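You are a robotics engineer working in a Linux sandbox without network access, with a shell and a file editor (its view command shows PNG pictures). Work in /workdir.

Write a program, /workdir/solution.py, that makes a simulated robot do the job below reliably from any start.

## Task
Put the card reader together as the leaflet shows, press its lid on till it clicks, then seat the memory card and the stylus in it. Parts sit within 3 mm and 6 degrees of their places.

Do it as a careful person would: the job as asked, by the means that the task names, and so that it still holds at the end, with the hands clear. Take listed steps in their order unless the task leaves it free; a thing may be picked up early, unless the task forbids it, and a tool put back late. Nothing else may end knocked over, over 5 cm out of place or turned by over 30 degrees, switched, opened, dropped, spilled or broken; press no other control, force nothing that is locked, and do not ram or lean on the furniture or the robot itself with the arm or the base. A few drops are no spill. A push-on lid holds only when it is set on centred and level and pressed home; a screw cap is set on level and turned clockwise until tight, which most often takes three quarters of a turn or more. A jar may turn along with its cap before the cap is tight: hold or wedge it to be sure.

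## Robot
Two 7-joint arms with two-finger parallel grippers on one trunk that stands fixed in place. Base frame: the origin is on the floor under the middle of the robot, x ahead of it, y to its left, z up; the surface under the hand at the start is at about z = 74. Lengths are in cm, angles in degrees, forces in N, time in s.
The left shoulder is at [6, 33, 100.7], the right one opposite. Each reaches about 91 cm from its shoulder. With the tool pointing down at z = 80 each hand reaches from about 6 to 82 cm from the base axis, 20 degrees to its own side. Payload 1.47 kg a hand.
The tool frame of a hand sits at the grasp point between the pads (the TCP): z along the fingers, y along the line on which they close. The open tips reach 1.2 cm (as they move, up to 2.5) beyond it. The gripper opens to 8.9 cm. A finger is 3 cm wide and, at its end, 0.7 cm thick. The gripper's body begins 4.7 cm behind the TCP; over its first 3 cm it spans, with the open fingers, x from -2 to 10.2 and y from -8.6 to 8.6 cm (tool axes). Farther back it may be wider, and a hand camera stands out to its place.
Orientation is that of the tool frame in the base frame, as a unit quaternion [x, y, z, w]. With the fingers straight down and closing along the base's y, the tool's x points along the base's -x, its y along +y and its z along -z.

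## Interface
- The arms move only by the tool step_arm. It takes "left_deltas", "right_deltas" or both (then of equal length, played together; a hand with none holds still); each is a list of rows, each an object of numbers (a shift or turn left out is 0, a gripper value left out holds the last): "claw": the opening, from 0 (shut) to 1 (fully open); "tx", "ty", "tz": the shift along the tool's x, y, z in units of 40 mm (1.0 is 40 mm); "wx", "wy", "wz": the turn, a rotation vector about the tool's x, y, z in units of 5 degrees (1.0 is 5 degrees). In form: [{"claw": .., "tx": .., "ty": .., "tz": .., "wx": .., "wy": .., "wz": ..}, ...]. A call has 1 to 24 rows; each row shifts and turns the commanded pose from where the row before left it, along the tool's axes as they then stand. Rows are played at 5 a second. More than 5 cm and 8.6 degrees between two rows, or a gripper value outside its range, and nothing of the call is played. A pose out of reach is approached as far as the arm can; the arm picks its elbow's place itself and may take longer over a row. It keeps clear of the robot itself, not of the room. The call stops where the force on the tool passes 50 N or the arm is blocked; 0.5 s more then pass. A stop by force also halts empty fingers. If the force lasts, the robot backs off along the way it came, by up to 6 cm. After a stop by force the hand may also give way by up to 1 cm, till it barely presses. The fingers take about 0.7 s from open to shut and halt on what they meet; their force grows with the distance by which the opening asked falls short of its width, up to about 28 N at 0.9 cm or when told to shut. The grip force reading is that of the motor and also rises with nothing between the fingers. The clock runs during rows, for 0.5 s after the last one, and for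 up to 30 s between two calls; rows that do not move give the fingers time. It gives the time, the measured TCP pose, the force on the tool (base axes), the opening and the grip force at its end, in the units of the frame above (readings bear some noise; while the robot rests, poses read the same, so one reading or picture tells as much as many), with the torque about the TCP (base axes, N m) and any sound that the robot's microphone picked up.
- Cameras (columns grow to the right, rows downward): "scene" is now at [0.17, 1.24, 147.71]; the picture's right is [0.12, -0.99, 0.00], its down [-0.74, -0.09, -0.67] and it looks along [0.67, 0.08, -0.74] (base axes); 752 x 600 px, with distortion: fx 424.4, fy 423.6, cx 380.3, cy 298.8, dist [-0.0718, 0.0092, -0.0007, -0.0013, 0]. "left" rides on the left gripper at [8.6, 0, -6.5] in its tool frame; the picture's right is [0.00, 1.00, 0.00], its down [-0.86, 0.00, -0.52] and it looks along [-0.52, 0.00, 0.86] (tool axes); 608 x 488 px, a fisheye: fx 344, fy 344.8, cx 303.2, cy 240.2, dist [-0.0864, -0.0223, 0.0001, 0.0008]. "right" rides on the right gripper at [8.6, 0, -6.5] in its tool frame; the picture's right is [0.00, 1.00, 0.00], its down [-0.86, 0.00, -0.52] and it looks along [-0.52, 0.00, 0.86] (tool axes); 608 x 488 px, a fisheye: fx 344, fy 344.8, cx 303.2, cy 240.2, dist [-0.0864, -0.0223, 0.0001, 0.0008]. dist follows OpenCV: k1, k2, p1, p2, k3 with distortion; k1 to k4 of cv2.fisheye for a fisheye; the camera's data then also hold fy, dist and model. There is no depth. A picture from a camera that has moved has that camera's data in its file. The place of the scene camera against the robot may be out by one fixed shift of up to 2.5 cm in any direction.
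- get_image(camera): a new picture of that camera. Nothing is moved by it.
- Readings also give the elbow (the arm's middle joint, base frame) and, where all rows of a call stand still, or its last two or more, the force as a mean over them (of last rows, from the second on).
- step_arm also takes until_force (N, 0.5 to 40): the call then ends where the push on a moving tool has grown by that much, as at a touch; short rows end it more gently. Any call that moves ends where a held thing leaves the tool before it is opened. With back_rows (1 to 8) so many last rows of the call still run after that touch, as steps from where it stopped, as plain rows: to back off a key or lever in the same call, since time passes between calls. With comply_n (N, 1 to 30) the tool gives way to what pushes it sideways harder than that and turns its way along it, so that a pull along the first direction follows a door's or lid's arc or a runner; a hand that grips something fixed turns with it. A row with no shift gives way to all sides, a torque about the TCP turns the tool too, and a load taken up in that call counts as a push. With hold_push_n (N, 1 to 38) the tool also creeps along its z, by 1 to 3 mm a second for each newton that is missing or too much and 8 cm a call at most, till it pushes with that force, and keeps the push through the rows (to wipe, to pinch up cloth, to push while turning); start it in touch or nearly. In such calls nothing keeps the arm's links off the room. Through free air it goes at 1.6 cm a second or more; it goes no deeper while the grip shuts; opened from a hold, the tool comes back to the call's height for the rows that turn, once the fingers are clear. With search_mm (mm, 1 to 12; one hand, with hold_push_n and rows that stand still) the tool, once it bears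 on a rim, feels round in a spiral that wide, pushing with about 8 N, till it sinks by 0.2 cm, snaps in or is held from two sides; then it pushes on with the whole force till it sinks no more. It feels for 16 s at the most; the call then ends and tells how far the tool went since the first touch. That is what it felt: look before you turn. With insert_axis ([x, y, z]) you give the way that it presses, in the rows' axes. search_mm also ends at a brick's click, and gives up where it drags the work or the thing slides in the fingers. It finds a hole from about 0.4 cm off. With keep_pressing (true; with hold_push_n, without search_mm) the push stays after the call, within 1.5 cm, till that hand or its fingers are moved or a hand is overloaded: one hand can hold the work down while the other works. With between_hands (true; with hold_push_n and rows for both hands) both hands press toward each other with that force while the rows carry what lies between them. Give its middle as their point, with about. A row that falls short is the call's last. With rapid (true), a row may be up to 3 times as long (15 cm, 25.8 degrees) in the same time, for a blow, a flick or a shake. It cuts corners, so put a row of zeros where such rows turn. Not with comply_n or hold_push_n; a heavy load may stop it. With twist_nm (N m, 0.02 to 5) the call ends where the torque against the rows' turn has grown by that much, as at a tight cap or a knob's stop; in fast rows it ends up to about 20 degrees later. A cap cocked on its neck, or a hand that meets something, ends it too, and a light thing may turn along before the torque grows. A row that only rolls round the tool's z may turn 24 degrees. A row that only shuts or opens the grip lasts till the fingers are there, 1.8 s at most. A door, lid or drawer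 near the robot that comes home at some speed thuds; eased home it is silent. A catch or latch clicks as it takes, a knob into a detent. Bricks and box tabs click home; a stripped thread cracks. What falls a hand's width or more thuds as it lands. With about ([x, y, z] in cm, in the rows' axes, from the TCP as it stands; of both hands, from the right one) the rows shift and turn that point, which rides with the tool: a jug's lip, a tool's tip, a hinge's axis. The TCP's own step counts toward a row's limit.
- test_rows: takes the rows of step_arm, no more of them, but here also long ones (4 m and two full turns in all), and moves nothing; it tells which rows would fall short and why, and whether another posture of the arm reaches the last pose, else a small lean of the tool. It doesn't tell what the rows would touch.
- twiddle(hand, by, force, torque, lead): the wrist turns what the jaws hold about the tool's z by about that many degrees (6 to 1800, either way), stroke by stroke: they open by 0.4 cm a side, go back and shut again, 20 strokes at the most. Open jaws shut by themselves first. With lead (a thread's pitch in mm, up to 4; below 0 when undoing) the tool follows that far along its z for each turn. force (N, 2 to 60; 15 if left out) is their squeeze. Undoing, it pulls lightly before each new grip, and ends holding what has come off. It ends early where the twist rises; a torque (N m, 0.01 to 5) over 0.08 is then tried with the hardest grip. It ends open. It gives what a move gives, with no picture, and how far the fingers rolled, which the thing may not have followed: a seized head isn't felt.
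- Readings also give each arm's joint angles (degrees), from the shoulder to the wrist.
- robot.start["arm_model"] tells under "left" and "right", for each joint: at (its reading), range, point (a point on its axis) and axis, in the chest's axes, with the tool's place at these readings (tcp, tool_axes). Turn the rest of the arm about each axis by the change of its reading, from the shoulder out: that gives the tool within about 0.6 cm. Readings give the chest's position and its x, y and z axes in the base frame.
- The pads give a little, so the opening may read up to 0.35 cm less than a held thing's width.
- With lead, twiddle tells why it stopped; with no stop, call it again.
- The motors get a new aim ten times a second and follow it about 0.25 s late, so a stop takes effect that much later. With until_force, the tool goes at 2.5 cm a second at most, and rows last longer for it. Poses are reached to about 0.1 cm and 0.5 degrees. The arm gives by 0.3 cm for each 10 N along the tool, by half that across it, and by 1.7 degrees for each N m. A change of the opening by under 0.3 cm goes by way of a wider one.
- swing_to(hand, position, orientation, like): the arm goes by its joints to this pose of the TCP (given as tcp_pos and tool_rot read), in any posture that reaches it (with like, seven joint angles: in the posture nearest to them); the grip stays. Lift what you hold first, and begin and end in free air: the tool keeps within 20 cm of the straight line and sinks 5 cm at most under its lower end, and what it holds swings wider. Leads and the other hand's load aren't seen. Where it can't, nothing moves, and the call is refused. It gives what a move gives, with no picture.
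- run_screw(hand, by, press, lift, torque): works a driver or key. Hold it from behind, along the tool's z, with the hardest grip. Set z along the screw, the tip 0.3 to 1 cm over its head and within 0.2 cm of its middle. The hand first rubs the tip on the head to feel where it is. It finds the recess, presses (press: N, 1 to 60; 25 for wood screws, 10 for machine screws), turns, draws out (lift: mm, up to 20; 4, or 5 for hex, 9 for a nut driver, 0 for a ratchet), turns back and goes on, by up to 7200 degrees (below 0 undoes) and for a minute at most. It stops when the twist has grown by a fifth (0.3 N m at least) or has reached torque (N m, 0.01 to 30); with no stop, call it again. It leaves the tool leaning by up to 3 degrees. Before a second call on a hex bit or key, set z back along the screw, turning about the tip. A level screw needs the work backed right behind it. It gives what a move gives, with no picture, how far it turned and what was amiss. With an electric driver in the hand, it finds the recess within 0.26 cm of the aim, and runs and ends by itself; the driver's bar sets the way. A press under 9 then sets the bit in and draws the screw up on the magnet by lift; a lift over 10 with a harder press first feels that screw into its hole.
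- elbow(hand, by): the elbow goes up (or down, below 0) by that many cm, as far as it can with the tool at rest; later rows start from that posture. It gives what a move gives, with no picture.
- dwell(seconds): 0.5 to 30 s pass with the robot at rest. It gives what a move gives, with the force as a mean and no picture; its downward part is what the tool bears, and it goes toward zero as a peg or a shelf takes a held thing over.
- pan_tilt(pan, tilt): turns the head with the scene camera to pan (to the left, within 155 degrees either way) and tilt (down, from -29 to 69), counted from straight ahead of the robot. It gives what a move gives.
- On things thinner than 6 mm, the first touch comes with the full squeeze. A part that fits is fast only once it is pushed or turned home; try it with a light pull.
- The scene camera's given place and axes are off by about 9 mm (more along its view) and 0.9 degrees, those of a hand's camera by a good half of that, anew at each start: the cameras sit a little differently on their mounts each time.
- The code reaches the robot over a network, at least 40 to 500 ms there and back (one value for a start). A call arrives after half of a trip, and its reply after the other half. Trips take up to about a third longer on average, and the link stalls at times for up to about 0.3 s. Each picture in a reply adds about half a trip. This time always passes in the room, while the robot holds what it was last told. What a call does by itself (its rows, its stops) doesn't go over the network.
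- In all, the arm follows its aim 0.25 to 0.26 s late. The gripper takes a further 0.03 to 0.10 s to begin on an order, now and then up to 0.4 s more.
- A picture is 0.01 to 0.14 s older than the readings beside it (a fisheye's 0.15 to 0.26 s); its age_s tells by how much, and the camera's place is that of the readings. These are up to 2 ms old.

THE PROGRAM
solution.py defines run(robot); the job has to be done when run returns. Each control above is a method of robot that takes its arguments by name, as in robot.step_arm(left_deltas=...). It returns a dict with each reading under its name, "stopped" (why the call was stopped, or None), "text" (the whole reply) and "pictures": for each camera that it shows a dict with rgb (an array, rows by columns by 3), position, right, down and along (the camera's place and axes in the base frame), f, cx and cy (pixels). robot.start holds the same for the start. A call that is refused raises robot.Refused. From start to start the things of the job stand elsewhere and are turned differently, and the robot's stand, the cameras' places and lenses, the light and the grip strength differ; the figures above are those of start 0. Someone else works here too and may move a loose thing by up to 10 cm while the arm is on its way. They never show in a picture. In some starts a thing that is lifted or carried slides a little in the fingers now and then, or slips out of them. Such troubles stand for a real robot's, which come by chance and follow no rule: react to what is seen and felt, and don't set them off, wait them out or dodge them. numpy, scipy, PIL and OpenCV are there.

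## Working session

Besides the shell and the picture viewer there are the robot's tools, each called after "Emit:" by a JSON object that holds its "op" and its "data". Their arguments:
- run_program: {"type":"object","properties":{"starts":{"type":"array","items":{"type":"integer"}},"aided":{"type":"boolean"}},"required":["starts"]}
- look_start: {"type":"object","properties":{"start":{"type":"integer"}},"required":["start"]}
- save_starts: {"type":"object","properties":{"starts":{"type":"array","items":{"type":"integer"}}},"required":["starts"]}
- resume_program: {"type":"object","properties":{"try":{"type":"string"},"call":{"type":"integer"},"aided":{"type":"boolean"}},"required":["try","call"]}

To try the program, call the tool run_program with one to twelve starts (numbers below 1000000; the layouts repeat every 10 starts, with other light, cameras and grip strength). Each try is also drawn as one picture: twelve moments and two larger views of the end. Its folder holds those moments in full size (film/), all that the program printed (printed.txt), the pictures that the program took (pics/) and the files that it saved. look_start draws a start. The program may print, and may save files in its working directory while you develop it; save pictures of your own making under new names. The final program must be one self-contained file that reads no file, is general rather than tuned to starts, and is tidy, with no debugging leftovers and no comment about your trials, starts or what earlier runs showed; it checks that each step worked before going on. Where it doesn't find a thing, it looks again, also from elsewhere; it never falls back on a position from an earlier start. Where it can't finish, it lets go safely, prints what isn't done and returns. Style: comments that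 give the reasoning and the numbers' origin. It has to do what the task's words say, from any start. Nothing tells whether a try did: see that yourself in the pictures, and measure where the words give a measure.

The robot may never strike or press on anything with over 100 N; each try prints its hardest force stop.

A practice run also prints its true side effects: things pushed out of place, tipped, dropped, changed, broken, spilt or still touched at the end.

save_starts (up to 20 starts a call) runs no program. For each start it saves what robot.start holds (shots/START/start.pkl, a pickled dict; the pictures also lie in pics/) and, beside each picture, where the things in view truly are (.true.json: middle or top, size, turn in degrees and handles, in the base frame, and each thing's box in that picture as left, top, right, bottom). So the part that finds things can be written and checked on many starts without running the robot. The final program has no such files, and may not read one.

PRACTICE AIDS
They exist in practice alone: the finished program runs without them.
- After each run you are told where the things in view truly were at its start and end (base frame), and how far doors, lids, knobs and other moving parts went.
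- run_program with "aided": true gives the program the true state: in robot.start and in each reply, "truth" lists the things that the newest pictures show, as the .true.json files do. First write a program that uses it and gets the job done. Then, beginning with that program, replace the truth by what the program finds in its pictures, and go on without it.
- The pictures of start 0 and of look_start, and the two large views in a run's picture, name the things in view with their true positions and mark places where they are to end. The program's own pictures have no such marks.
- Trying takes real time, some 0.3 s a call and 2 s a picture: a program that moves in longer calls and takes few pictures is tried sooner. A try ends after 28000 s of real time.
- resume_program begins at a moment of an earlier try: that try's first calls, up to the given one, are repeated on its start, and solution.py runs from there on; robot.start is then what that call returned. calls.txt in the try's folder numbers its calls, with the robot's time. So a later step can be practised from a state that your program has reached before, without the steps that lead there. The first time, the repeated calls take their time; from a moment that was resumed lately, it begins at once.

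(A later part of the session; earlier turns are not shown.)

```bash
cd /workdir && cat src/40_arm.py
```

```text
# ---------------------------------------------------------------------------
# Room for the hand, and the reach of the arm
# ---------------------------------------------------------------------------
class Relief:
    """The height of all that stands on the table, on a grid of 1 mm.

    It is also kept widened by 1.5, 4.5 and 10 mm: for the least room that a
    finger needs, for ample room, and for the coarser points on the hand's body.
    """
    CORNER, CELL, SIZE = np.array([10.0, -75.0]), 0.1, (1500, 1150)

    def __init__(self, things, without=()):
        layers = []
        for shape, p in scene_of(things, without):
            for solid in shape.solids:
                a, b = apply(p, solid.edges[:, 0]), apply(p, solid.edges[:, 1])
                points = np.vstack([a + share * (b - a) for share in np.linspace(0, 1, 25)])
                z = points[:, 2]
                levels = np.linspace(z.min(), z.max(), min(25, int(np.ptp(z) / 0.2) + 2))
                layers += [(top, cv2.convexHull(self.cells(points[z >= low])))
                           for low, top in zip(levels, levels[1:])]
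        self.bare = np.full(self.SIZE, TABLE, np.float32)
        for top, outline in sorted(layers, key=lambda layer: layer[0]):
            cv2.fillConvexPoly(self.bare, outline, top)
        self.tight, self.ample, self.wide = (
            cv2.dilate(self.bare, cv2.getStructuringElement(cv2.MORPH_ELLIPSE, (n, n)))
            for n in (3, 9, 21))

    def cells(self, points):
        cells = np.round((points[..., :2] - self.CORNER) / self.CELL).astype(np.int32)
        return np.clip(cells, 0, np.array(self.SIZE[::-1], np.int32) - 1)

    def room(self, heights, poses, points):
        """For each pose, how far the lowest of the points stays above what is under it."""
        least = np.zeros(len(poses))
        for i in range(0, len(poses), 500):
            some = poses[i:i + 500].astype(np.float32)
            world = points.astype(np.float32) @ some[:, :3, :3].transpose(0, 2, 1)
            world += some[:, None, :3, 3]
            cells = self.cells(world)
            least[i:i + 500] = (world[..., 2] - heights[cells[..., 1], cells[..., 0]]).min(1)
        return least


def posture(shoulder, poses):
    """Stretch (cm), wrist bend and wrist twist (degrees) and wrist height for tool poses.

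    From the arm's model: upper arm 29.8 cm, forearm 35.1 cm with its axis 12.7 degrees
    under it, and a wrist 24.7 cm behind the TCP and 7.6 cm beside the tool's axis. The
    elbow is taken to be straight above the line from shoulder to wrist.
    """
    x, z = poses[..., :3, 0], poses[..., :3, 2]
    behind = poses[..., :3, 3] - 24.7 * z - shoulder
    wrist = behind
    for _ in range(4):
        stretch = norm(wrist, -1)
        along = unit(wrist)
        under = unit(along * along[..., 2:] - UP)
        cosine = (stretch ** 2 + 35.1 ** 2 - 29.8 ** 2) / (2 * 35.1 * stretch)
        droop = (np.arccos(np.clip(cosine, -1, 1)) + np.radians(12.7))[..., None]
        forearm = along * np.cos(droop) + under * np.sin(droop)
        beside = unit(forearm - z * (forearm * z).sum(-1, keepdims=True))
        wrist = behind - 7.6 * beside
    bend = np.degrees(np.arccos(np.clip((forearm * z).sum(-1), -1, 1)))
    # A wrist above the tool's axis that has flipped over counts as bent the other way.
    bend *= np.where((np.cross(forearm, z) * np.cross(along, -UP)).sum(-1) < -0.1, -1, 1)
    twist = np.degrees(np.arctan2(-(np.cross(beside, x) * z).sum(-1), (beside * x).sum(-1)))
    return norm(wrist, -1), bend, twist, wrist[..., 2] + shoulder[2]


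def strain(shoulder, poses):
    """A cost for how near the arm is to its limits in these poses; beyond them it is infinite."""
    stretch, bend, twist, height = posture(shoulder, poses)
    # Straight, the arm spans 64.9 cm; the last joint stops at 175 degrees, and the arm's
    # own choice of elbow moves that by up to 20; at no bend the wrist locks.
    fine = (stretch < 64.0) & (np.abs(twist) < 158) & (bend > 20) & (bend < 150)
    fine &= (height > TABLE + 12) & (stretch > 25)
    cost = (np.maximum(stretch - 59, 0) / 5) ** 2 + (np.maximum(np.abs(twist) - 140, 0) / 25) ** 2
    return np.where(fine, cost + (np.maximum(45 - bend, 0) / 25) ** 2, np.inf)


def attitude(yaw, lean=(0, 0, 0)):
    """The tool turned by yaw about the vertical, then leant by a rotation vector."""
    return spin(lean) @ rz(yaw) @ DOWN


def yaw_and_lean(p):
    lean = least_turn(-UP, p[:3, 2])
    return heading(-lean.T @ p[:3, 0]), turn_vector(lean)


def between(a, b, share):
    turn = turn_vector(b[:3, :3] @ a[:3, :3].T)
    return pose(a[:3, 3] + share * (b[:3, 3] - a[:3, 3]), spin(share * turn) @ a[:3, :3])


def line(a, b, step, turn_step=7.0):
    """Poses from a to b, evenly spaced."""
    shift, turn = norm(b[:3, 3] - a[:3, 3]), norm(turn_vector(b[:3, :3] @ a[:3, :3].T))
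    count = max(1, int(np.ceil(max(shift / step, turn / turn_step))))
    return [between(a, b, share) for share in np.arange(1, count + 1) / count]


def leg(a, b, turn, pace, relief, points):
    """Poses from a to b: up, across and down, just high enough for the points to clear all by 1.5 cm."""
    (yaw0, lean0), (_, lean1) = yaw_and_lean(a), yaw_and_lean(b)
    start, shift = a[:3, 3], (b - a)[:3, 3]
    count = int(max(norm(shift) / pace, (abs(turn) + norm(lean1 - lean0)) / 7.5)) + 1
    fine = np.array([pose(start + s * shift, attitude(yaw0 + s * turn, lean0 + s * (lean1 - lean0)))
                     for s in np.linspace(0, 1, 5 * count + 1)])
    needed = fine[:, 2, 3] + 1.5 - relief.room(relief.wide, fine, points)
    path = fine[::5].copy()
    # A straight slope will do where it is clear all along; else the way is level.
    if (needed > fine[:, 2, 3]).any():
        path[:, 2, 3] = np.maximum(path[:, 2, 3], needed.max())
    return line(a, path[0], 2.5) + list(path[1:]) + line(path[-1], b, 1.5)


class Trouble(Exception):
    """A step went wrong in a way that calls for a new look and a new plan."""


class Arm:
    """One arm with its gripper and camera."""
    # With the second joint at 0, the first and third lie on one axis. There the arm can trade
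    # turns between them almost without moving, so that is where it waits.
    HOME_JOINTS = [-32, 0, 0, 116, 0, 64, -90]

    def __init__(self, robot, side):
        self.robot, self.side = robot, side
        self.sign = 1 if side == 'left' else -1
        self.home = pose([45.9, 57.9 * self.sign, 97.3], attitude(122 * self.sign))
        self.clicks = 0  # how many the microphone has picked up
        self.read(robot.start)
        self.aim = self.tcp.copy()  # rows add up on the commanded pose, which no reading gives
        axes = np.array(robot.start['chest axes'])
        self.shoulder = robot.start['chest position'] + robot.start['arm_model'][side]['point'][0] @ axes
        self.mount = Mount()
        given = View(robot.start['pictures'][side], self.mount).given
        self.camera_on_tool = pose((inverse(self.tcp) @ given)[:3, 3], ry(-31.05) @ rz(90))
        self.load = None  # the name of what it holds, and its pose in the tool's frame
        self.width = 0.0  # of what it holds, between the pads

    def read(self, reply):
        self.reply = reply
        self.tcp = pose(reply[f'{self.side}_tcp_pos'],
                        Rotation.from_quat(reply[f'{self.side}_tool_rot']).as_matrix())
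        self.opening = float(np.clip(reply[f'{self.side}_grip_width'], 0, FULL_OPENING))
        self.joints = reply[f'{self.side}_joint angles']
        self.twist = self.sign * self.joints[6]
        self.clicks += any(sound in reply.get('text', '') for sound in ('snap', 'click'))

    def play(self, poses, opening=None, **options):
        """Goes through the poses, one a row. Returns why it ended early or short, if it did."""
        length = norm(np.diff([p[:3] for p in [self.aim] + poses], axis=0) * [20, 20, 20, 1], (1, 2)).sum()
        for first in range(0, len(poses), 24):
            rows = []
            for p in poses[first:first + 24]:
                step = inverse(self.aim) @ p
                values = np.r_[step[:3, 3] / 4, turn_vector(step[:3, :3]) / 5]
                rows.append(dict(zip(('tx', 'ty', 'tz', 'wx', 'wy', 'wz'), values.tolist())))
                if opening is not None:
                    rows[-1]['claw'] = float(np.clip(opening / FULL_OPENING, 0, 1))
                self.aim = p
            self.read(self.robot.step_arm(**{f'{self.side}_deltas': rows}, **options))
            astray = (norm(self.tcp[:3, 3] - self.aim[:3, 3]) > 1.0
                      or norm(turn_vector(self.tcp[:3, :3].T @ self.aim[:3, :3])) > 4
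                      or 'out of reach' in self.reply['text'])
            if self.reply['stopped'] or astray or 'hold_push_n' in options:
                self.aim = self.tcp.copy()
                return self.reply['stopped'] or ('fell short' if astray else None)
        # By chance, long moves land up to 3 mm off and short ones about 0.6 mm. So it is
        # the short ones that tell a lasting gap between the commanded and the true pose.
        if 0.05 < length < 4.5:
            self.aim = between(self.aim, self.tcp, 0.6)
        return None

    def move(self, target, step=1.0, **options):
        return self.play(line(self.aim, target, step), **options)

    def grip(self, opening):
        self.play([self.aim] * 3, opening)

    def holds(self):
        """The pads give, so that a held thing's width may read up to 0.35 cm short."""
        return self.opening > max(self.width - 0.45, 0.05)

    def points(self, opening=None):
        """Points on the hand and on its load, while the fingers go to another opening."""
        widths = sorted([self.opening, self.opening if opening is None else opening])
        points = list(hand_points(*np.round(widths, 1)))
        if self.load:
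            points.append(apply(self.load[1], SHAPES[self.load[0]].points[::3]))
        return np.vstack(points)

    def raise_elbow(self):
        with contextlib.suppress(self.robot.Refused):  # it is on top already
            self.read(self.robot.elbow(hand=self.side, by=30))

    def unwind(self):
        """At home: takes back the turns that the shoulder gathers on its ways."""
        if abs(self.joints[2]) > 20 and not self.load:
            near = shifted(self.home, [0, -3 * self.sign, 0])  # a swing needs somewhere to go
            with contextlib.suppress(self.robot.Refused):  # then the old posture has to do
                self.read(self.robot.swing_to(
                    hand=self.side, position=near[:3, 3].tolist(), like=self.HOME_JOINTS,
                    orientation=Rotation.from_matrix(near[:3, :3]).as_quat().tolist()))
                self.aim = self.tcp.copy()

    def travel(self, target, relief, opening=None):
        """Goes to a pose. An elbow that has swung aside brings the shoulder to its stops."""
        for _ in range(3):
            stopped = self.play(self.way_to(target, relief, opening), opening)
            if stopped not in (None, 'fell short'):
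                break
            if stopped or abs(self.joints[2]) > 60 and target is not self.home:
                self.raise_elbow()
            if not stopped:
                return
        raise Trouble(f'the {self.side} arm did not arrive: {stopped}')

    def way_to(self, target, relief, opening):
        """Poses that lead to a target over all that stands in the way."""
        def swing(a, b):
            return heading(b - self.shoulder) - heading(a - self.shoulder)

        def toll(way):
            way = np.array(way)
            return way[:, 2, 3].max() + 100 * (posture(self.shoulder, way)[0] > 64.4).mean()

        start, end, points = self.aim[:3, 3], target[:3, 3], self.points(opening)
        (yaw0, lean0), (yaw1, lean1) = yaw_and_lean(self.aim), yaw_and_lean(target)
        pace = 3.0 if self.load else 4.2
        # Turn the way round that keeps the last joint off its stop.
        turn = posture(self.shoulder, target)[2] - self.twist + swing(start, end)
        turn += wrap(yaw1 - yaw0 - turn)
        way = leg(self.aim, target, turn, pace, relief, points)
        if toll(way) > max(start[2], end[2]) + 8:
            # The camera would swing over something tall: draw back, and turn where there is room.
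            near = np.array([46, (start[1] + end[1]) / 2, TABLE + 12])
            first, last = swing(start, near), swing(near, end)
            stops = [self.aim, pose(near, attitude(yaw0 + first, lean0)),
                     pose(near, attitude(yaw1 - last, lean1)), target]
            detour = [p for a, b, by in zip(stops, stops[1:], (first, turn - first - last, last))
                      for p in leg(a, b, by, pace, relief, points)]
            way = min(way, detour, key=toll)
        return way + [target] * 2  # two rows more, to come to rest

    def look(self):
        """A picture from the hand's camera, with the fingers marked as hiding part of it."""
        view = View(self.robot.get_image(camera=self.side)['pictures'][self.side], self.mount)
        view.tool = view.given @ inverse(self.camera_on_tool)
        opening = round(self.opening, 2)
        view.hand = [(finger_shape(opening), view.tool), (knuckle_shape(opening), view.tool)]
        return view


def calibrate(views):
    """Finds how a hand's camera really sits, from its open fingers in these views."""
    # In the lightest pixels of all the pictures, only the fingers stay dark.
    view, mount = copy.copy(views[0]), views[0].mount
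    view.show(np.max([v.image for v in views], 0))
    fingers, view.hand = Guess(*view.hand[0], [0.001] * 6), view.hand[1:]
    axes = view.camera[:3, :3]
    shifts = np.vstack([grid(1.6, 1.6, 0.16) + z * UP for z in np.arange(-2.8, 2.9, 0.2)])
    found = best_pose([view], fingers.shape, [fingers.pose], shifts @ axes.T, gap=4)[1]
    mount.error = mount.error @ pose((fingers.pose - found)[:3, 3] @ axes)
    # The fingers' model is rougher than the fit takes it to be, by about a factor of three.
    mount.certainty = fit([fingers], [view], (8, 4, 2, 2), mounts=[mount])[6:, 6:] / 9


def recalibrate(views, things):
    """Refines the cameras' seats and the things together: all pictures must agree on them."""
    guesses = {}
    for name in things.keys() - {'leaflet'}:
        flat = laid_flat(name, things[name])
        guesses[name] = (Guess(SHAPES[name], things[name], [1, 1, 1, 5, 5, 5]) if flat is None
                         else Guess(SHAPES[name], flat, FLAT))
    fit(list(guesses.values()), views, (4, 2, 1.5), scene_of(things, guesses),
        {view.mount: None for view in views}, 200)
    things.update({name: guess.pose for name, guess in guesses.items()})
```

```bash
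cd /workdir && cat src/50_grasps.py src/60_cell.py
```

```text
# ---------------------------------------------------------------------------
# Grasps, and plans that lead from where a part lies to where it belongs
# ---------------------------------------------------------------------------
# Pairs of faces to hold a part by: their middle, the axis across them, the width between
# them, their half sizes, and by how many degrees the fingers may come off the part's top.
ACROSS = {'x': rz(90), 'y': np.eye(3), 'z': rx(90)}
FACES = {
    'shell': [((0, 0, 0.8), 'y', 5.0, (2.0, 0.4), 45)],
    'board': [((-0.2, 1.2, 0.95), 'y', 0.78, (1.5, 0.63), 45),
              ((-0.2, 1.2, 0.95), 'x', 3.0, (0.39, 0.63), 45)],
    'battery': [((0, 0, 0.9), 'y', 2.8, (1.2, 0.9), 180), ((0, 0, 0.9), 'x', 2.4, (1.4, 0.9), 180),
                ((0, 0, 0.9), 'z', 1.8, (1.2, 1.4), 180)],
    'sleeve': [((0, 0, 1.4), 'y', 1.1, (0, 1.4), 180), ((0, 0, 1.4), 'z', 2.8, (0.35, 0.5), 0)],
    'button': [((0, 0, 1.05), 'y', 1.28, (0, 1.05), 180), ((0, 0, 1.1), 'z', 2.2, (0.35, 0.45), 0)],
    'pipe': [((0, 0, 1.2), 'y', 0.98, (0, 1.1), 180), ((0, 0, 1.2), 'z', 2.4, (0.3, 0.35), 0)],
    'lid': [((0, 0, 1.6), 'y', 5.6, (2.0, 0.8), 45)],
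    'card': [((0, 0, 1.6), 'y', 0.21, (1.2, 1.6), 180), ((0, 0, 1.6), 'x', 2.4, (0.1, 1.6), 105)],
    'stylus': [((0, 0, 6.18), 'y', 2.05, (1.12, 0.72), 120), ((0, 0, 6.18), 'x', 2.75, (0.75, 0.72), 120),
               ((0, 0, 4.42), 'y', 1.37, (0.6, 0.6), 105), ((0, 0, 4.42), 'x', 1.37, (0.6, 0.6), 105),
               ((0, 0, 3.45), 'z', 6.9, (0.2, 0.2), 180)],
}
DEPTHS = np.r_[0.28, 0.36, np.arange(0.5, 2.4, 0.18)]  # of the finger tips past a face's near edge
GAP = 0.35  # between each pad and the part before the fingers close
PINCH = 6.0  # the cost of a pinch, which is for when no other grasp will do


class Grasps:
    """The ways to hold a part: the tool's pose in the part's frame, the width and a cost."""

    def __init__(self, name):
        shape = SHAPES[name]
        found = []
        for middle, axis, width, (a, b), slant in FACES[name]:
            frame = pose(middle, ACROSS[axis])
            face = np.unique(np.stack(np.meshgrid(np.linspace(-a, a, 21), [0.0], np.linspace(-b, b, 21)),
                                      -1).reshape(-1, 3), axis=0)
            beside = apply(inverse(frame), np.vstack([shape.points, shape.corners]))
            beside = beside[np.abs(beside[:, 1]) > width / 2 + 0.04]
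            tip = tip_depth(width)
            for angle in range(-slant, min(slant + 1, 180), 15):
                rot = ry(angle) @ DOWN
                flat, rest = face @ rot, beside @ rot
                for aside, depth in itertools.product(np.arange(-5, 6) * 0.4, DEPTHS):
                    at = np.array([aside, 0, flat[:, 2].min() + depth - tip])
                    cost = self.cost(flat - at, rest - at, width)
                    if name in ROUND:  # the other hand's camera must see some of it under the fingers
                        cost += 1.2 * max(1.3 - (flat[:, 2].max() - at[2] - tip), 0) * (axis == 'y')
                    if np.isfinite(cost):
                        found += [(frame @ pose(rot @ at, rot @ rz(flip)), width, cost + 0.1 * abs(aside))
                                  for flip in ((0,) if name in ROUND and axis == 'y' else (0, 180))]
        if name == 'card':
            found += [(tool, 2.4, PINCH) for tool in self.pinches()]
        self.poses, self.widths, self.costs = (np.array(column) for column in zip(*found))

    @staticmethod
    def pinches():
        """Ways to take a card that lies flat: by its edges, with a corner of each finger tip."""
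        for side, flip, (angle, at) in itertools.product(
                (1, -1), (0, 180), ((90, 1.6), (70, 1.6), (110, 1.6), (45, 2.8), (35, 2.8), (25, 2.8))):
            rot = ACROSS['x'] @ ry(side * angle) @ DOWN @ rz(flip)
            corner = [-1.52 * np.sign(np.round(side * rot[1, 0], 3)), 0, tip_depth(2.4)]
            # Planned 1.3 mm over what the card lies on; the rest of the way is felt.
            yield pose([0, 0.025 * side, at] - rot @ corner, rot)

    @staticmethod
    def cost(face, rest, width):
        """A grasp is the better, the deeper and longer the face lies between the pads."""
        tip, h = tip_depth(width), width / 2 + GAP
        x, y, z = np.abs(rest[:, 0]), np.abs(rest[:, 1]), rest[:, 2]
        if ((x < 1.62) & (y < h + 0.84) & (z < tip + 0.2)
                | (x < 0.85) & (y < h + 1.52) & (z < tip - 0.86) | (x < 2) & (z < tip - 3.6)).any():
            return np.inf
        inside = np.minimum(PAD - np.abs(face[:, 0]), tip - face[:, 2])
        if inside.max() < 0.2:
            return np.inf
        span = norm(np.ptp(face[inside > 0.05], axis=0))
        return 0.8 / min(inside.max(), 1.2) + 1.0 / np.clip(span, 0.1, 2.0)


grasps_of = functools.lru_cache(None)(Grasps)


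def hand_costs(arms, tools, width, relief, watched):
    """For each arm and tool pose, a cost of holding something this wide there.

    watched: the other hand is to look on from its own side.
    """
    tilt = np.degrees(np.arccos(np.clip(-tools[:, 2, 2], -1, 1)))
    roll = np.degrees(np.arcsin(np.clip(np.abs(tools[:, 2, 1]), 0, 1)))
    # The finger tips' lowest corner is a quick first test against the table.
    lowest = tools[:, 2, 3] + tip_depth(width) * tools[:, 2, 2] - 1.52 * np.abs(tools[:, 2, 0])
    costs = np.full((len(arms), len(tools)), np.inf)
    some = np.flatnonzero((tilt < 68) & (roll < 30) & (lowest > TABLE + 0.08))
    tools = tools[some]
    cost = np.array([strain(arm.shoulder, tools) for arm in arms])
    cost += (tilt[some] / 40) ** 2 + (roll[some] / 20) ** 2
    tips, links, body = hand_points(width, width + 2 * GAP)
    if watched:
        # It looks best along the line on which these fingers close.
        cost += 0.7 * tools[:, 0, 1] ** 2
        sideways = body[::3] @ tools[:, 1, :3].T
        for row, arm in zip(cost, arms):
            row[(arm.sign * sideways).min(0, initial=0) < -8] = np.inf
    for heights, points, need, price in ((relief.wide, body, 0.8, np.inf),
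                                         (relief.tight, tips, 0.08, np.inf),
                                         (relief.ample, links, 0.3, np.inf),
                                         (relief.ample, tips, 0.25, 0.6)):
        left = np.flatnonzero(np.isfinite(cost).any(0))
        cost[:, left[relief.room(heights, tools[left], points) < need]] += price
    costs[:, some] = cost
    return costs


def grasp_costs(name, p, arms, relief, watched=False, failed=()):
    """For each arm and grasp: the least cost of holding a part that lies at p, and the tool's pose.

    failed: tool poses in which a grasp has gone wrong; those like them cost more.
    """
    grasps, turns = grasps_of(name), p @ np.array(SYMMETRIES[name])
    if name in REVERSIBLE and abs(p[2, 2]) < 0.7:
        turns = np.vstack([turns, end_over_end(name, turns)])
    tools = (turns[:, None] @ grasps.poses).reshape(-1, 4, 4)
    widths = np.tile(grasps.widths, len(turns))
    costs = np.zeros((len(arms), len(tools)))
    for width in np.unique(widths):
        costs[:, widths == width] = hand_costs(arms, tools[widths == width], width, relief, watched)
    for tool in failed:
        costs += 3 * np.exp(-norm((tools - tool)[:, :3] * [1, 1, 1, 0.5], (1, 2)) ** 2)
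    costs = costs.reshape(len(arms), len(turns), -1)
    tools = tools.reshape(len(turns), -1, 4, 4)
    return costs.min(1), tools[costs.argmin(1), np.arange(tools.shape[1])]


class Move:
    """One pick and set-down: the arm, the grasp and its width, the part's first and last pose."""

    def __init__(self, name, arms, here, there, more=0.0, final=False):
        grasps = grasps_of(name)
        total = here[0] + there[0] + grasps.costs
        k, g = np.unravel_index(total.argmin(), total.shape)
        self.cost = total[k, g] + 2.0 + more  # each move is one more chance to drop the part
        self.arm, self.width, self.final = arms[k], grasps.widths[g], final
        self.grasp, self.pinch = grasps.poses[g], grasps.costs[g] == PINCH
        self.start, self.goal = (end[1][k, g] @ inverse(self.grasp) for end in (here, there))


def rests_at(name, spot):
    """The ways in which a part can be put down at a spot on the table."""
    return [resting(name, rz(yaw) @ rest, spot) for rest in RESTS[name] for yaw in range(0, 360, 30)
            if yaw == 0 or name not in ROUND or abs(rest[2, 2]) < 0.5]


def plan(name, p, goals, spot, arms, relief, failed, direct=True):
    """The first move of the cheapest way from p to one of the (pose, added cost) goals, or None.

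    Where no one grasp serves at both ends, or no direct way is wanted, the way leads
    through one or two rests on the table at the free spot.
    """
    here = grasp_costs(name, p, arms, relief, failed=failed)
    if not np.isfinite(here[0]).any():
        return None
    ends = [(grasp_costs(name, goal, arms, relief, name != 'shell'), more) for goal, more in goals]

    def cheapest(moves):
        return min(moves, key=lambda move: move.cost)

    def finish(start):
        return cheapest(Move(name, arms, start, end, more, True) for end, more in ends)

    moves = [finish(here)] if direct else []
    if not moves or moves[0].cost > 8:
        rests = [grasp_costs(name, rest, arms, relief) for rest in rests_at(name, spot)]
        to_go = [finish(rest).cost for rest in rests]
        to_go = [min([cost] + [Move(name, arms, rest, other, more).cost
                               for other, more in zip(rests, to_go) if more < cost - 2])
                 for rest, cost in zip(rests, to_go)]
        # A part that is only in the way may go to a rest with no known way on.
        moves += [Move(name, arms, here, rest, more if direct else min(more, 30))
                  for rest, more in zip(rests, to_go)]
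    return cheapest(moves) if np.isfinite(cheapest(moves).cost) else None


# ---------------------------------------------------------------------------
# Keeping track of the things on the table
# ---------------------------------------------------------------------------
# Things that are easy to tell come first; what they cover is not searched for the rest.
SEARCH_ORDER = HOLDERS + ('lid', 'battery', 'board', 'button', 'pipe', 'card', 'sleeve', 'stylus',
                          'shell')
# Table points for the two hands to look at; a picture from 24 cm covers about 40 by 30 cm.
SURVEY = [(48, 32), (48, 8), (72, 10), (72, 34), (48, -28), (50, -6), (74, -6), (74, -28)]
CLOSER_SURVEY = [(36, 20), (60, 22), (60, 46), (82, 22), (84, 4), (36, -16), (62, -16), (60, -42),
                 (84, -18)]
AROUND = [(3, 6), (-7, 0), (3, -6)]  # seen from three sides, a thing seldom glares in more than one


def nearest_alike(name, p, like):
    """Of the poses that look the same as p, the one that is turned least against another."""
    if name in REVERSIBLE and p[:3, 2] @ like[:3, 2] < 0:
        p = end_over_end(name, p)
    if name in ROUND:
        return pose(p[:3, 3], least_turn(like[:3, 2], p[:3, 2]) @ like[:3, :3])
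    return max((p @ turn for turn in SYMMETRIES[name]),
               key=lambda q: np.trace(q[:3, :3].T @ like[:3, :3]))


class Cell:
    """The two arms and what is known of the table."""

    def __init__(self, robot):
        self.robot = robot
        self.arms = [Arm(robot, 'left'), Arm(robot, 'right')]
        self.things = {}  # the pose of each thing, as last seen
        self.lost = set(SEARCH_ORDER)  # things whose pose is unknown or no longer to be trusted
        self.seated = []  # the parts of the reader so far
        self.vain_searches = collections.Counter()

    def other(self, arm):
        return self.arms[1 - self.arms.index(arm)]

    def standing(self, *without):
        """The things that are not in a hand."""
        held = tuple(arm.load[0] for arm in self.arms if arm.load)
        return {name: p for name, p in self.things.items() if name not in without + held}

    def relief(self, *without):
        return Relief(self.standing(*without))

    def park(self, arm):
        """Out to the side and up, clear of the other arm and of the scene camera's view."""
        if norm(arm.aim[:3, 3] - arm.home[:3, 3]) > 4:
            arm.travel(arm.home, self.relief())
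            arm.unwind()

    def look_at(self, point, distance=24):
        """A picture of a table point, by the nearer empty hand and as much from above as may be."""
        point = np.array([point[0], point[1], TABLE])
        arm = min((arm for arm in self.arms if not arm.load), key=lambda a: -a.sign * point[1])
        self.park(self.other(arm))
        outward = unit(np.cross(point - arm.shoulder, UP))
        tools, costs = [], []
        for yaw, slope in itertools.product(range(0, 360, 30), range(0, 61, 10)):
            ray = spin(slope * outward) @ -UP
            rot = least_turn(attitude(yaw) @ FREE_SIGHT, ray) @ attitude(yaw)
            tools.append(pose(point - distance * ray - rot @ arm.camera_on_tool[:3, 3], rot))
            costs.append((slope / 20) ** 2 + abs(wrap(yaw - yaw_and_lean(arm.aim)[0])) / 200)
        tools, relief = np.array(tools), self.relief()
        costs += strain(arm.shoulder, tools)
        costs[relief.room(relief.wide, tools, arm.points(FULL_OPENING) * 1.1) < 3] = np.inf
        if not np.isfinite(costs.min()):
            return []
        arm.travel(tools[costs.argmin()], relief, FULL_OPENING)
        return [arm.look()]

    def survey(self):
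        """The first look round: the leaflet to keep clear of, the cameras' seats, then all parts."""
        for arm in self.arms:
            self.park(arm)
        leaflet = find_leaflet(View(self.robot.get_image(camera='scene')['pictures']['scene'], Mount()))
        if leaflet is not None:
            self.things['leaflet'] = leaflet
        views = [view for point in SURVEY for view in self.look_at(point)]
        for arm in self.arms:
            calibrate([view for view in views if view.mount is arm.mount])
        if leaflet is not None:
            self.things['leaflet'] = refine_leaflet(leaflet, views)
        self.review(views)
        recalibrate(views, self.things)
        self.review(views)

    def search(self, name):
        """Looks for a thing where it was last seen or glimpsed, then all over the table."""
        views = []
        for points, distance in (([], 0), (SURVEY, 24), (CLOSER_SURVEY, 20)):
            if points:
                views += [view for point in points for view in self.look_at(point, distance)]
                self.review(views)
            if name in self.lost and name in self.things:
                middle = centre_of(name, self.things[name])[:2]
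                close = [view for aside in AROUND for view in self.look_at(middle + aside, 20)]
                self.review(close)
                views += close
            if name not in self.lost:
                return
        self.vain_searches[name] += 1
        if name not in self.seated:
            self.things.pop(name, None)
        raise Trouble(f'the {name} is nowhere to be seen')

    def review(self, views):
        """Looks in new pictures for the lost things, and checks the known parts against them."""
        lost = set(self.lost)
        self.find_again(lost, views)  # first, since one of them may now hide a known part
        if self.seated:
            self.follow_reader(views)
        for name in STEPS:
            if name in self.standing(*lost):
                self.check(name, views)
        self.find_again(self.lost - lost, views)

    def find_again(self, names, views):
        for name in SEARCH_ORDER:
            if name in names and name not in self.seated:
                guess = find(name, views, self.standing(*self.lost))
                if guess and guess.agreement > SEEN:
                    self.lost.discard(name)
                if guess and (name in STEPS or name not in self.lost):
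                    self.things[name] = guess.pose  # of a part, even a glimpse tells where to look

    def check(self, name, views):
        """Measures a part again, if it is in sight, and notes whether it has left its place."""
        near = sharpest(views, centre_of(name, self.things[name]), self.things, name, 2)
        if not near or self.covered(name) or name in self.seated and name in ('shell', self.landmark()):
            return
        guess = measure(name, self.things[name], near, self.standing())
        if guess.in_sight < 30:
            return
        if guess.agreement > SEEN:
            self.things[name] = guess.pose
        elif guess.agreement < GLIMPSED:
            self.lost.add(name)
        if name in self.seated and (name in self.lost or not self.in_seat(name, slack=2)):
            self.seated.remove(name)

    def covered(self, name):
        """Whether this is a part of the reader with the lid over it, even if askew."""
        return (name in self.seated and STEPS.index(name) < STEPS.index('lid')
                and 'lid' in self.standing(*self.lost - {*self.seated}) and self.misfit('lid')[0] < 6.5)

    def landmark(self):
        """The part by which the reader is best told."""
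        return next((name for name in ('lid', 'board', 'shell') if name in self.seated), None)

    def move_reader(self, name, p):
        """Takes all of the reader along to a new pose of one of its parts, flat on the table."""
        was = self.things[name]
        turn = rz(heading(p[:3, 0]) - heading(was[:3, 0]))
        change = pose([*p[:2, 3], was[2, 3]], turn) @ pose(-was[:3, 3])
        for part in self.seated:
            self.things[part] = change @ self.things[part]

    def follow_reader(self, views):
        """Finds the reader again, should it have been pushed."""
        name = self.landmark()
        if self.covered(name):
            return self.lost.discard(name)
        near = sharpest(views, centre_of(name, self.things[name]), self.things, name, 2)
        guess = measure(name, self.things[name], near, self.standing()) if near else None
        if guess and guess.agreement < SEEN + 0.1 or name in self.lost:
            self.lost.add(name)
            guess = find(name, views, self.standing(*self.seated, *self.lost))
        if guess and guess.agreement > SEEN:
            self.move_reader(name, guess.pose)
            self.lost.discard(name)
        return None

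    def seat(self, name):
        host, at, _ = SEATS[name]
        return pose(apply(self.things[host], at), rz(heading(self.things[host][:3, 0])))

    def misfit(self, name):
        """How far a part is from its seat: sideways and upward (cm), tilted and turned (degrees)."""
        p = self.things[name]
        off = inverse(nearest_alike(name, self.seat(name), p)) @ p
        shift = centre_of(name, off) - SHAPES[name].centre
        return norm(shift[:2]), shift[2], angle_between(off[:3, 2], UP), abs(heading(off[:3, 0]))

    def in_seat(self, name, slack=1):
        """Within two thirds of the task's 3 mm; parts lean in their play by nearly its 6 degrees."""
        return (np.abs(self.misfit(name)) < slack * np.array([0.2, 0.2, 6, 4.5])).all()

    def free_spot(self, wish, room, *without):
        """The spot nearest to a wish, in easy reach of both hands, with that much room round it."""
        spots = grid(9, 24, 1.0) + [49, 0, TABLE]
        points = np.vstack([apply(p, shape.points[::5]) for shape, p in scene_of(self.standing(*without))])
        free = np.array([norm(points[:, :2] - spot[:2], 1).min() for spot in spots])
        return spots[np.argmin(norm(spots[:, :2] - wish[:2], 1) + 4 * np.maximum(room - free, 0))]
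```

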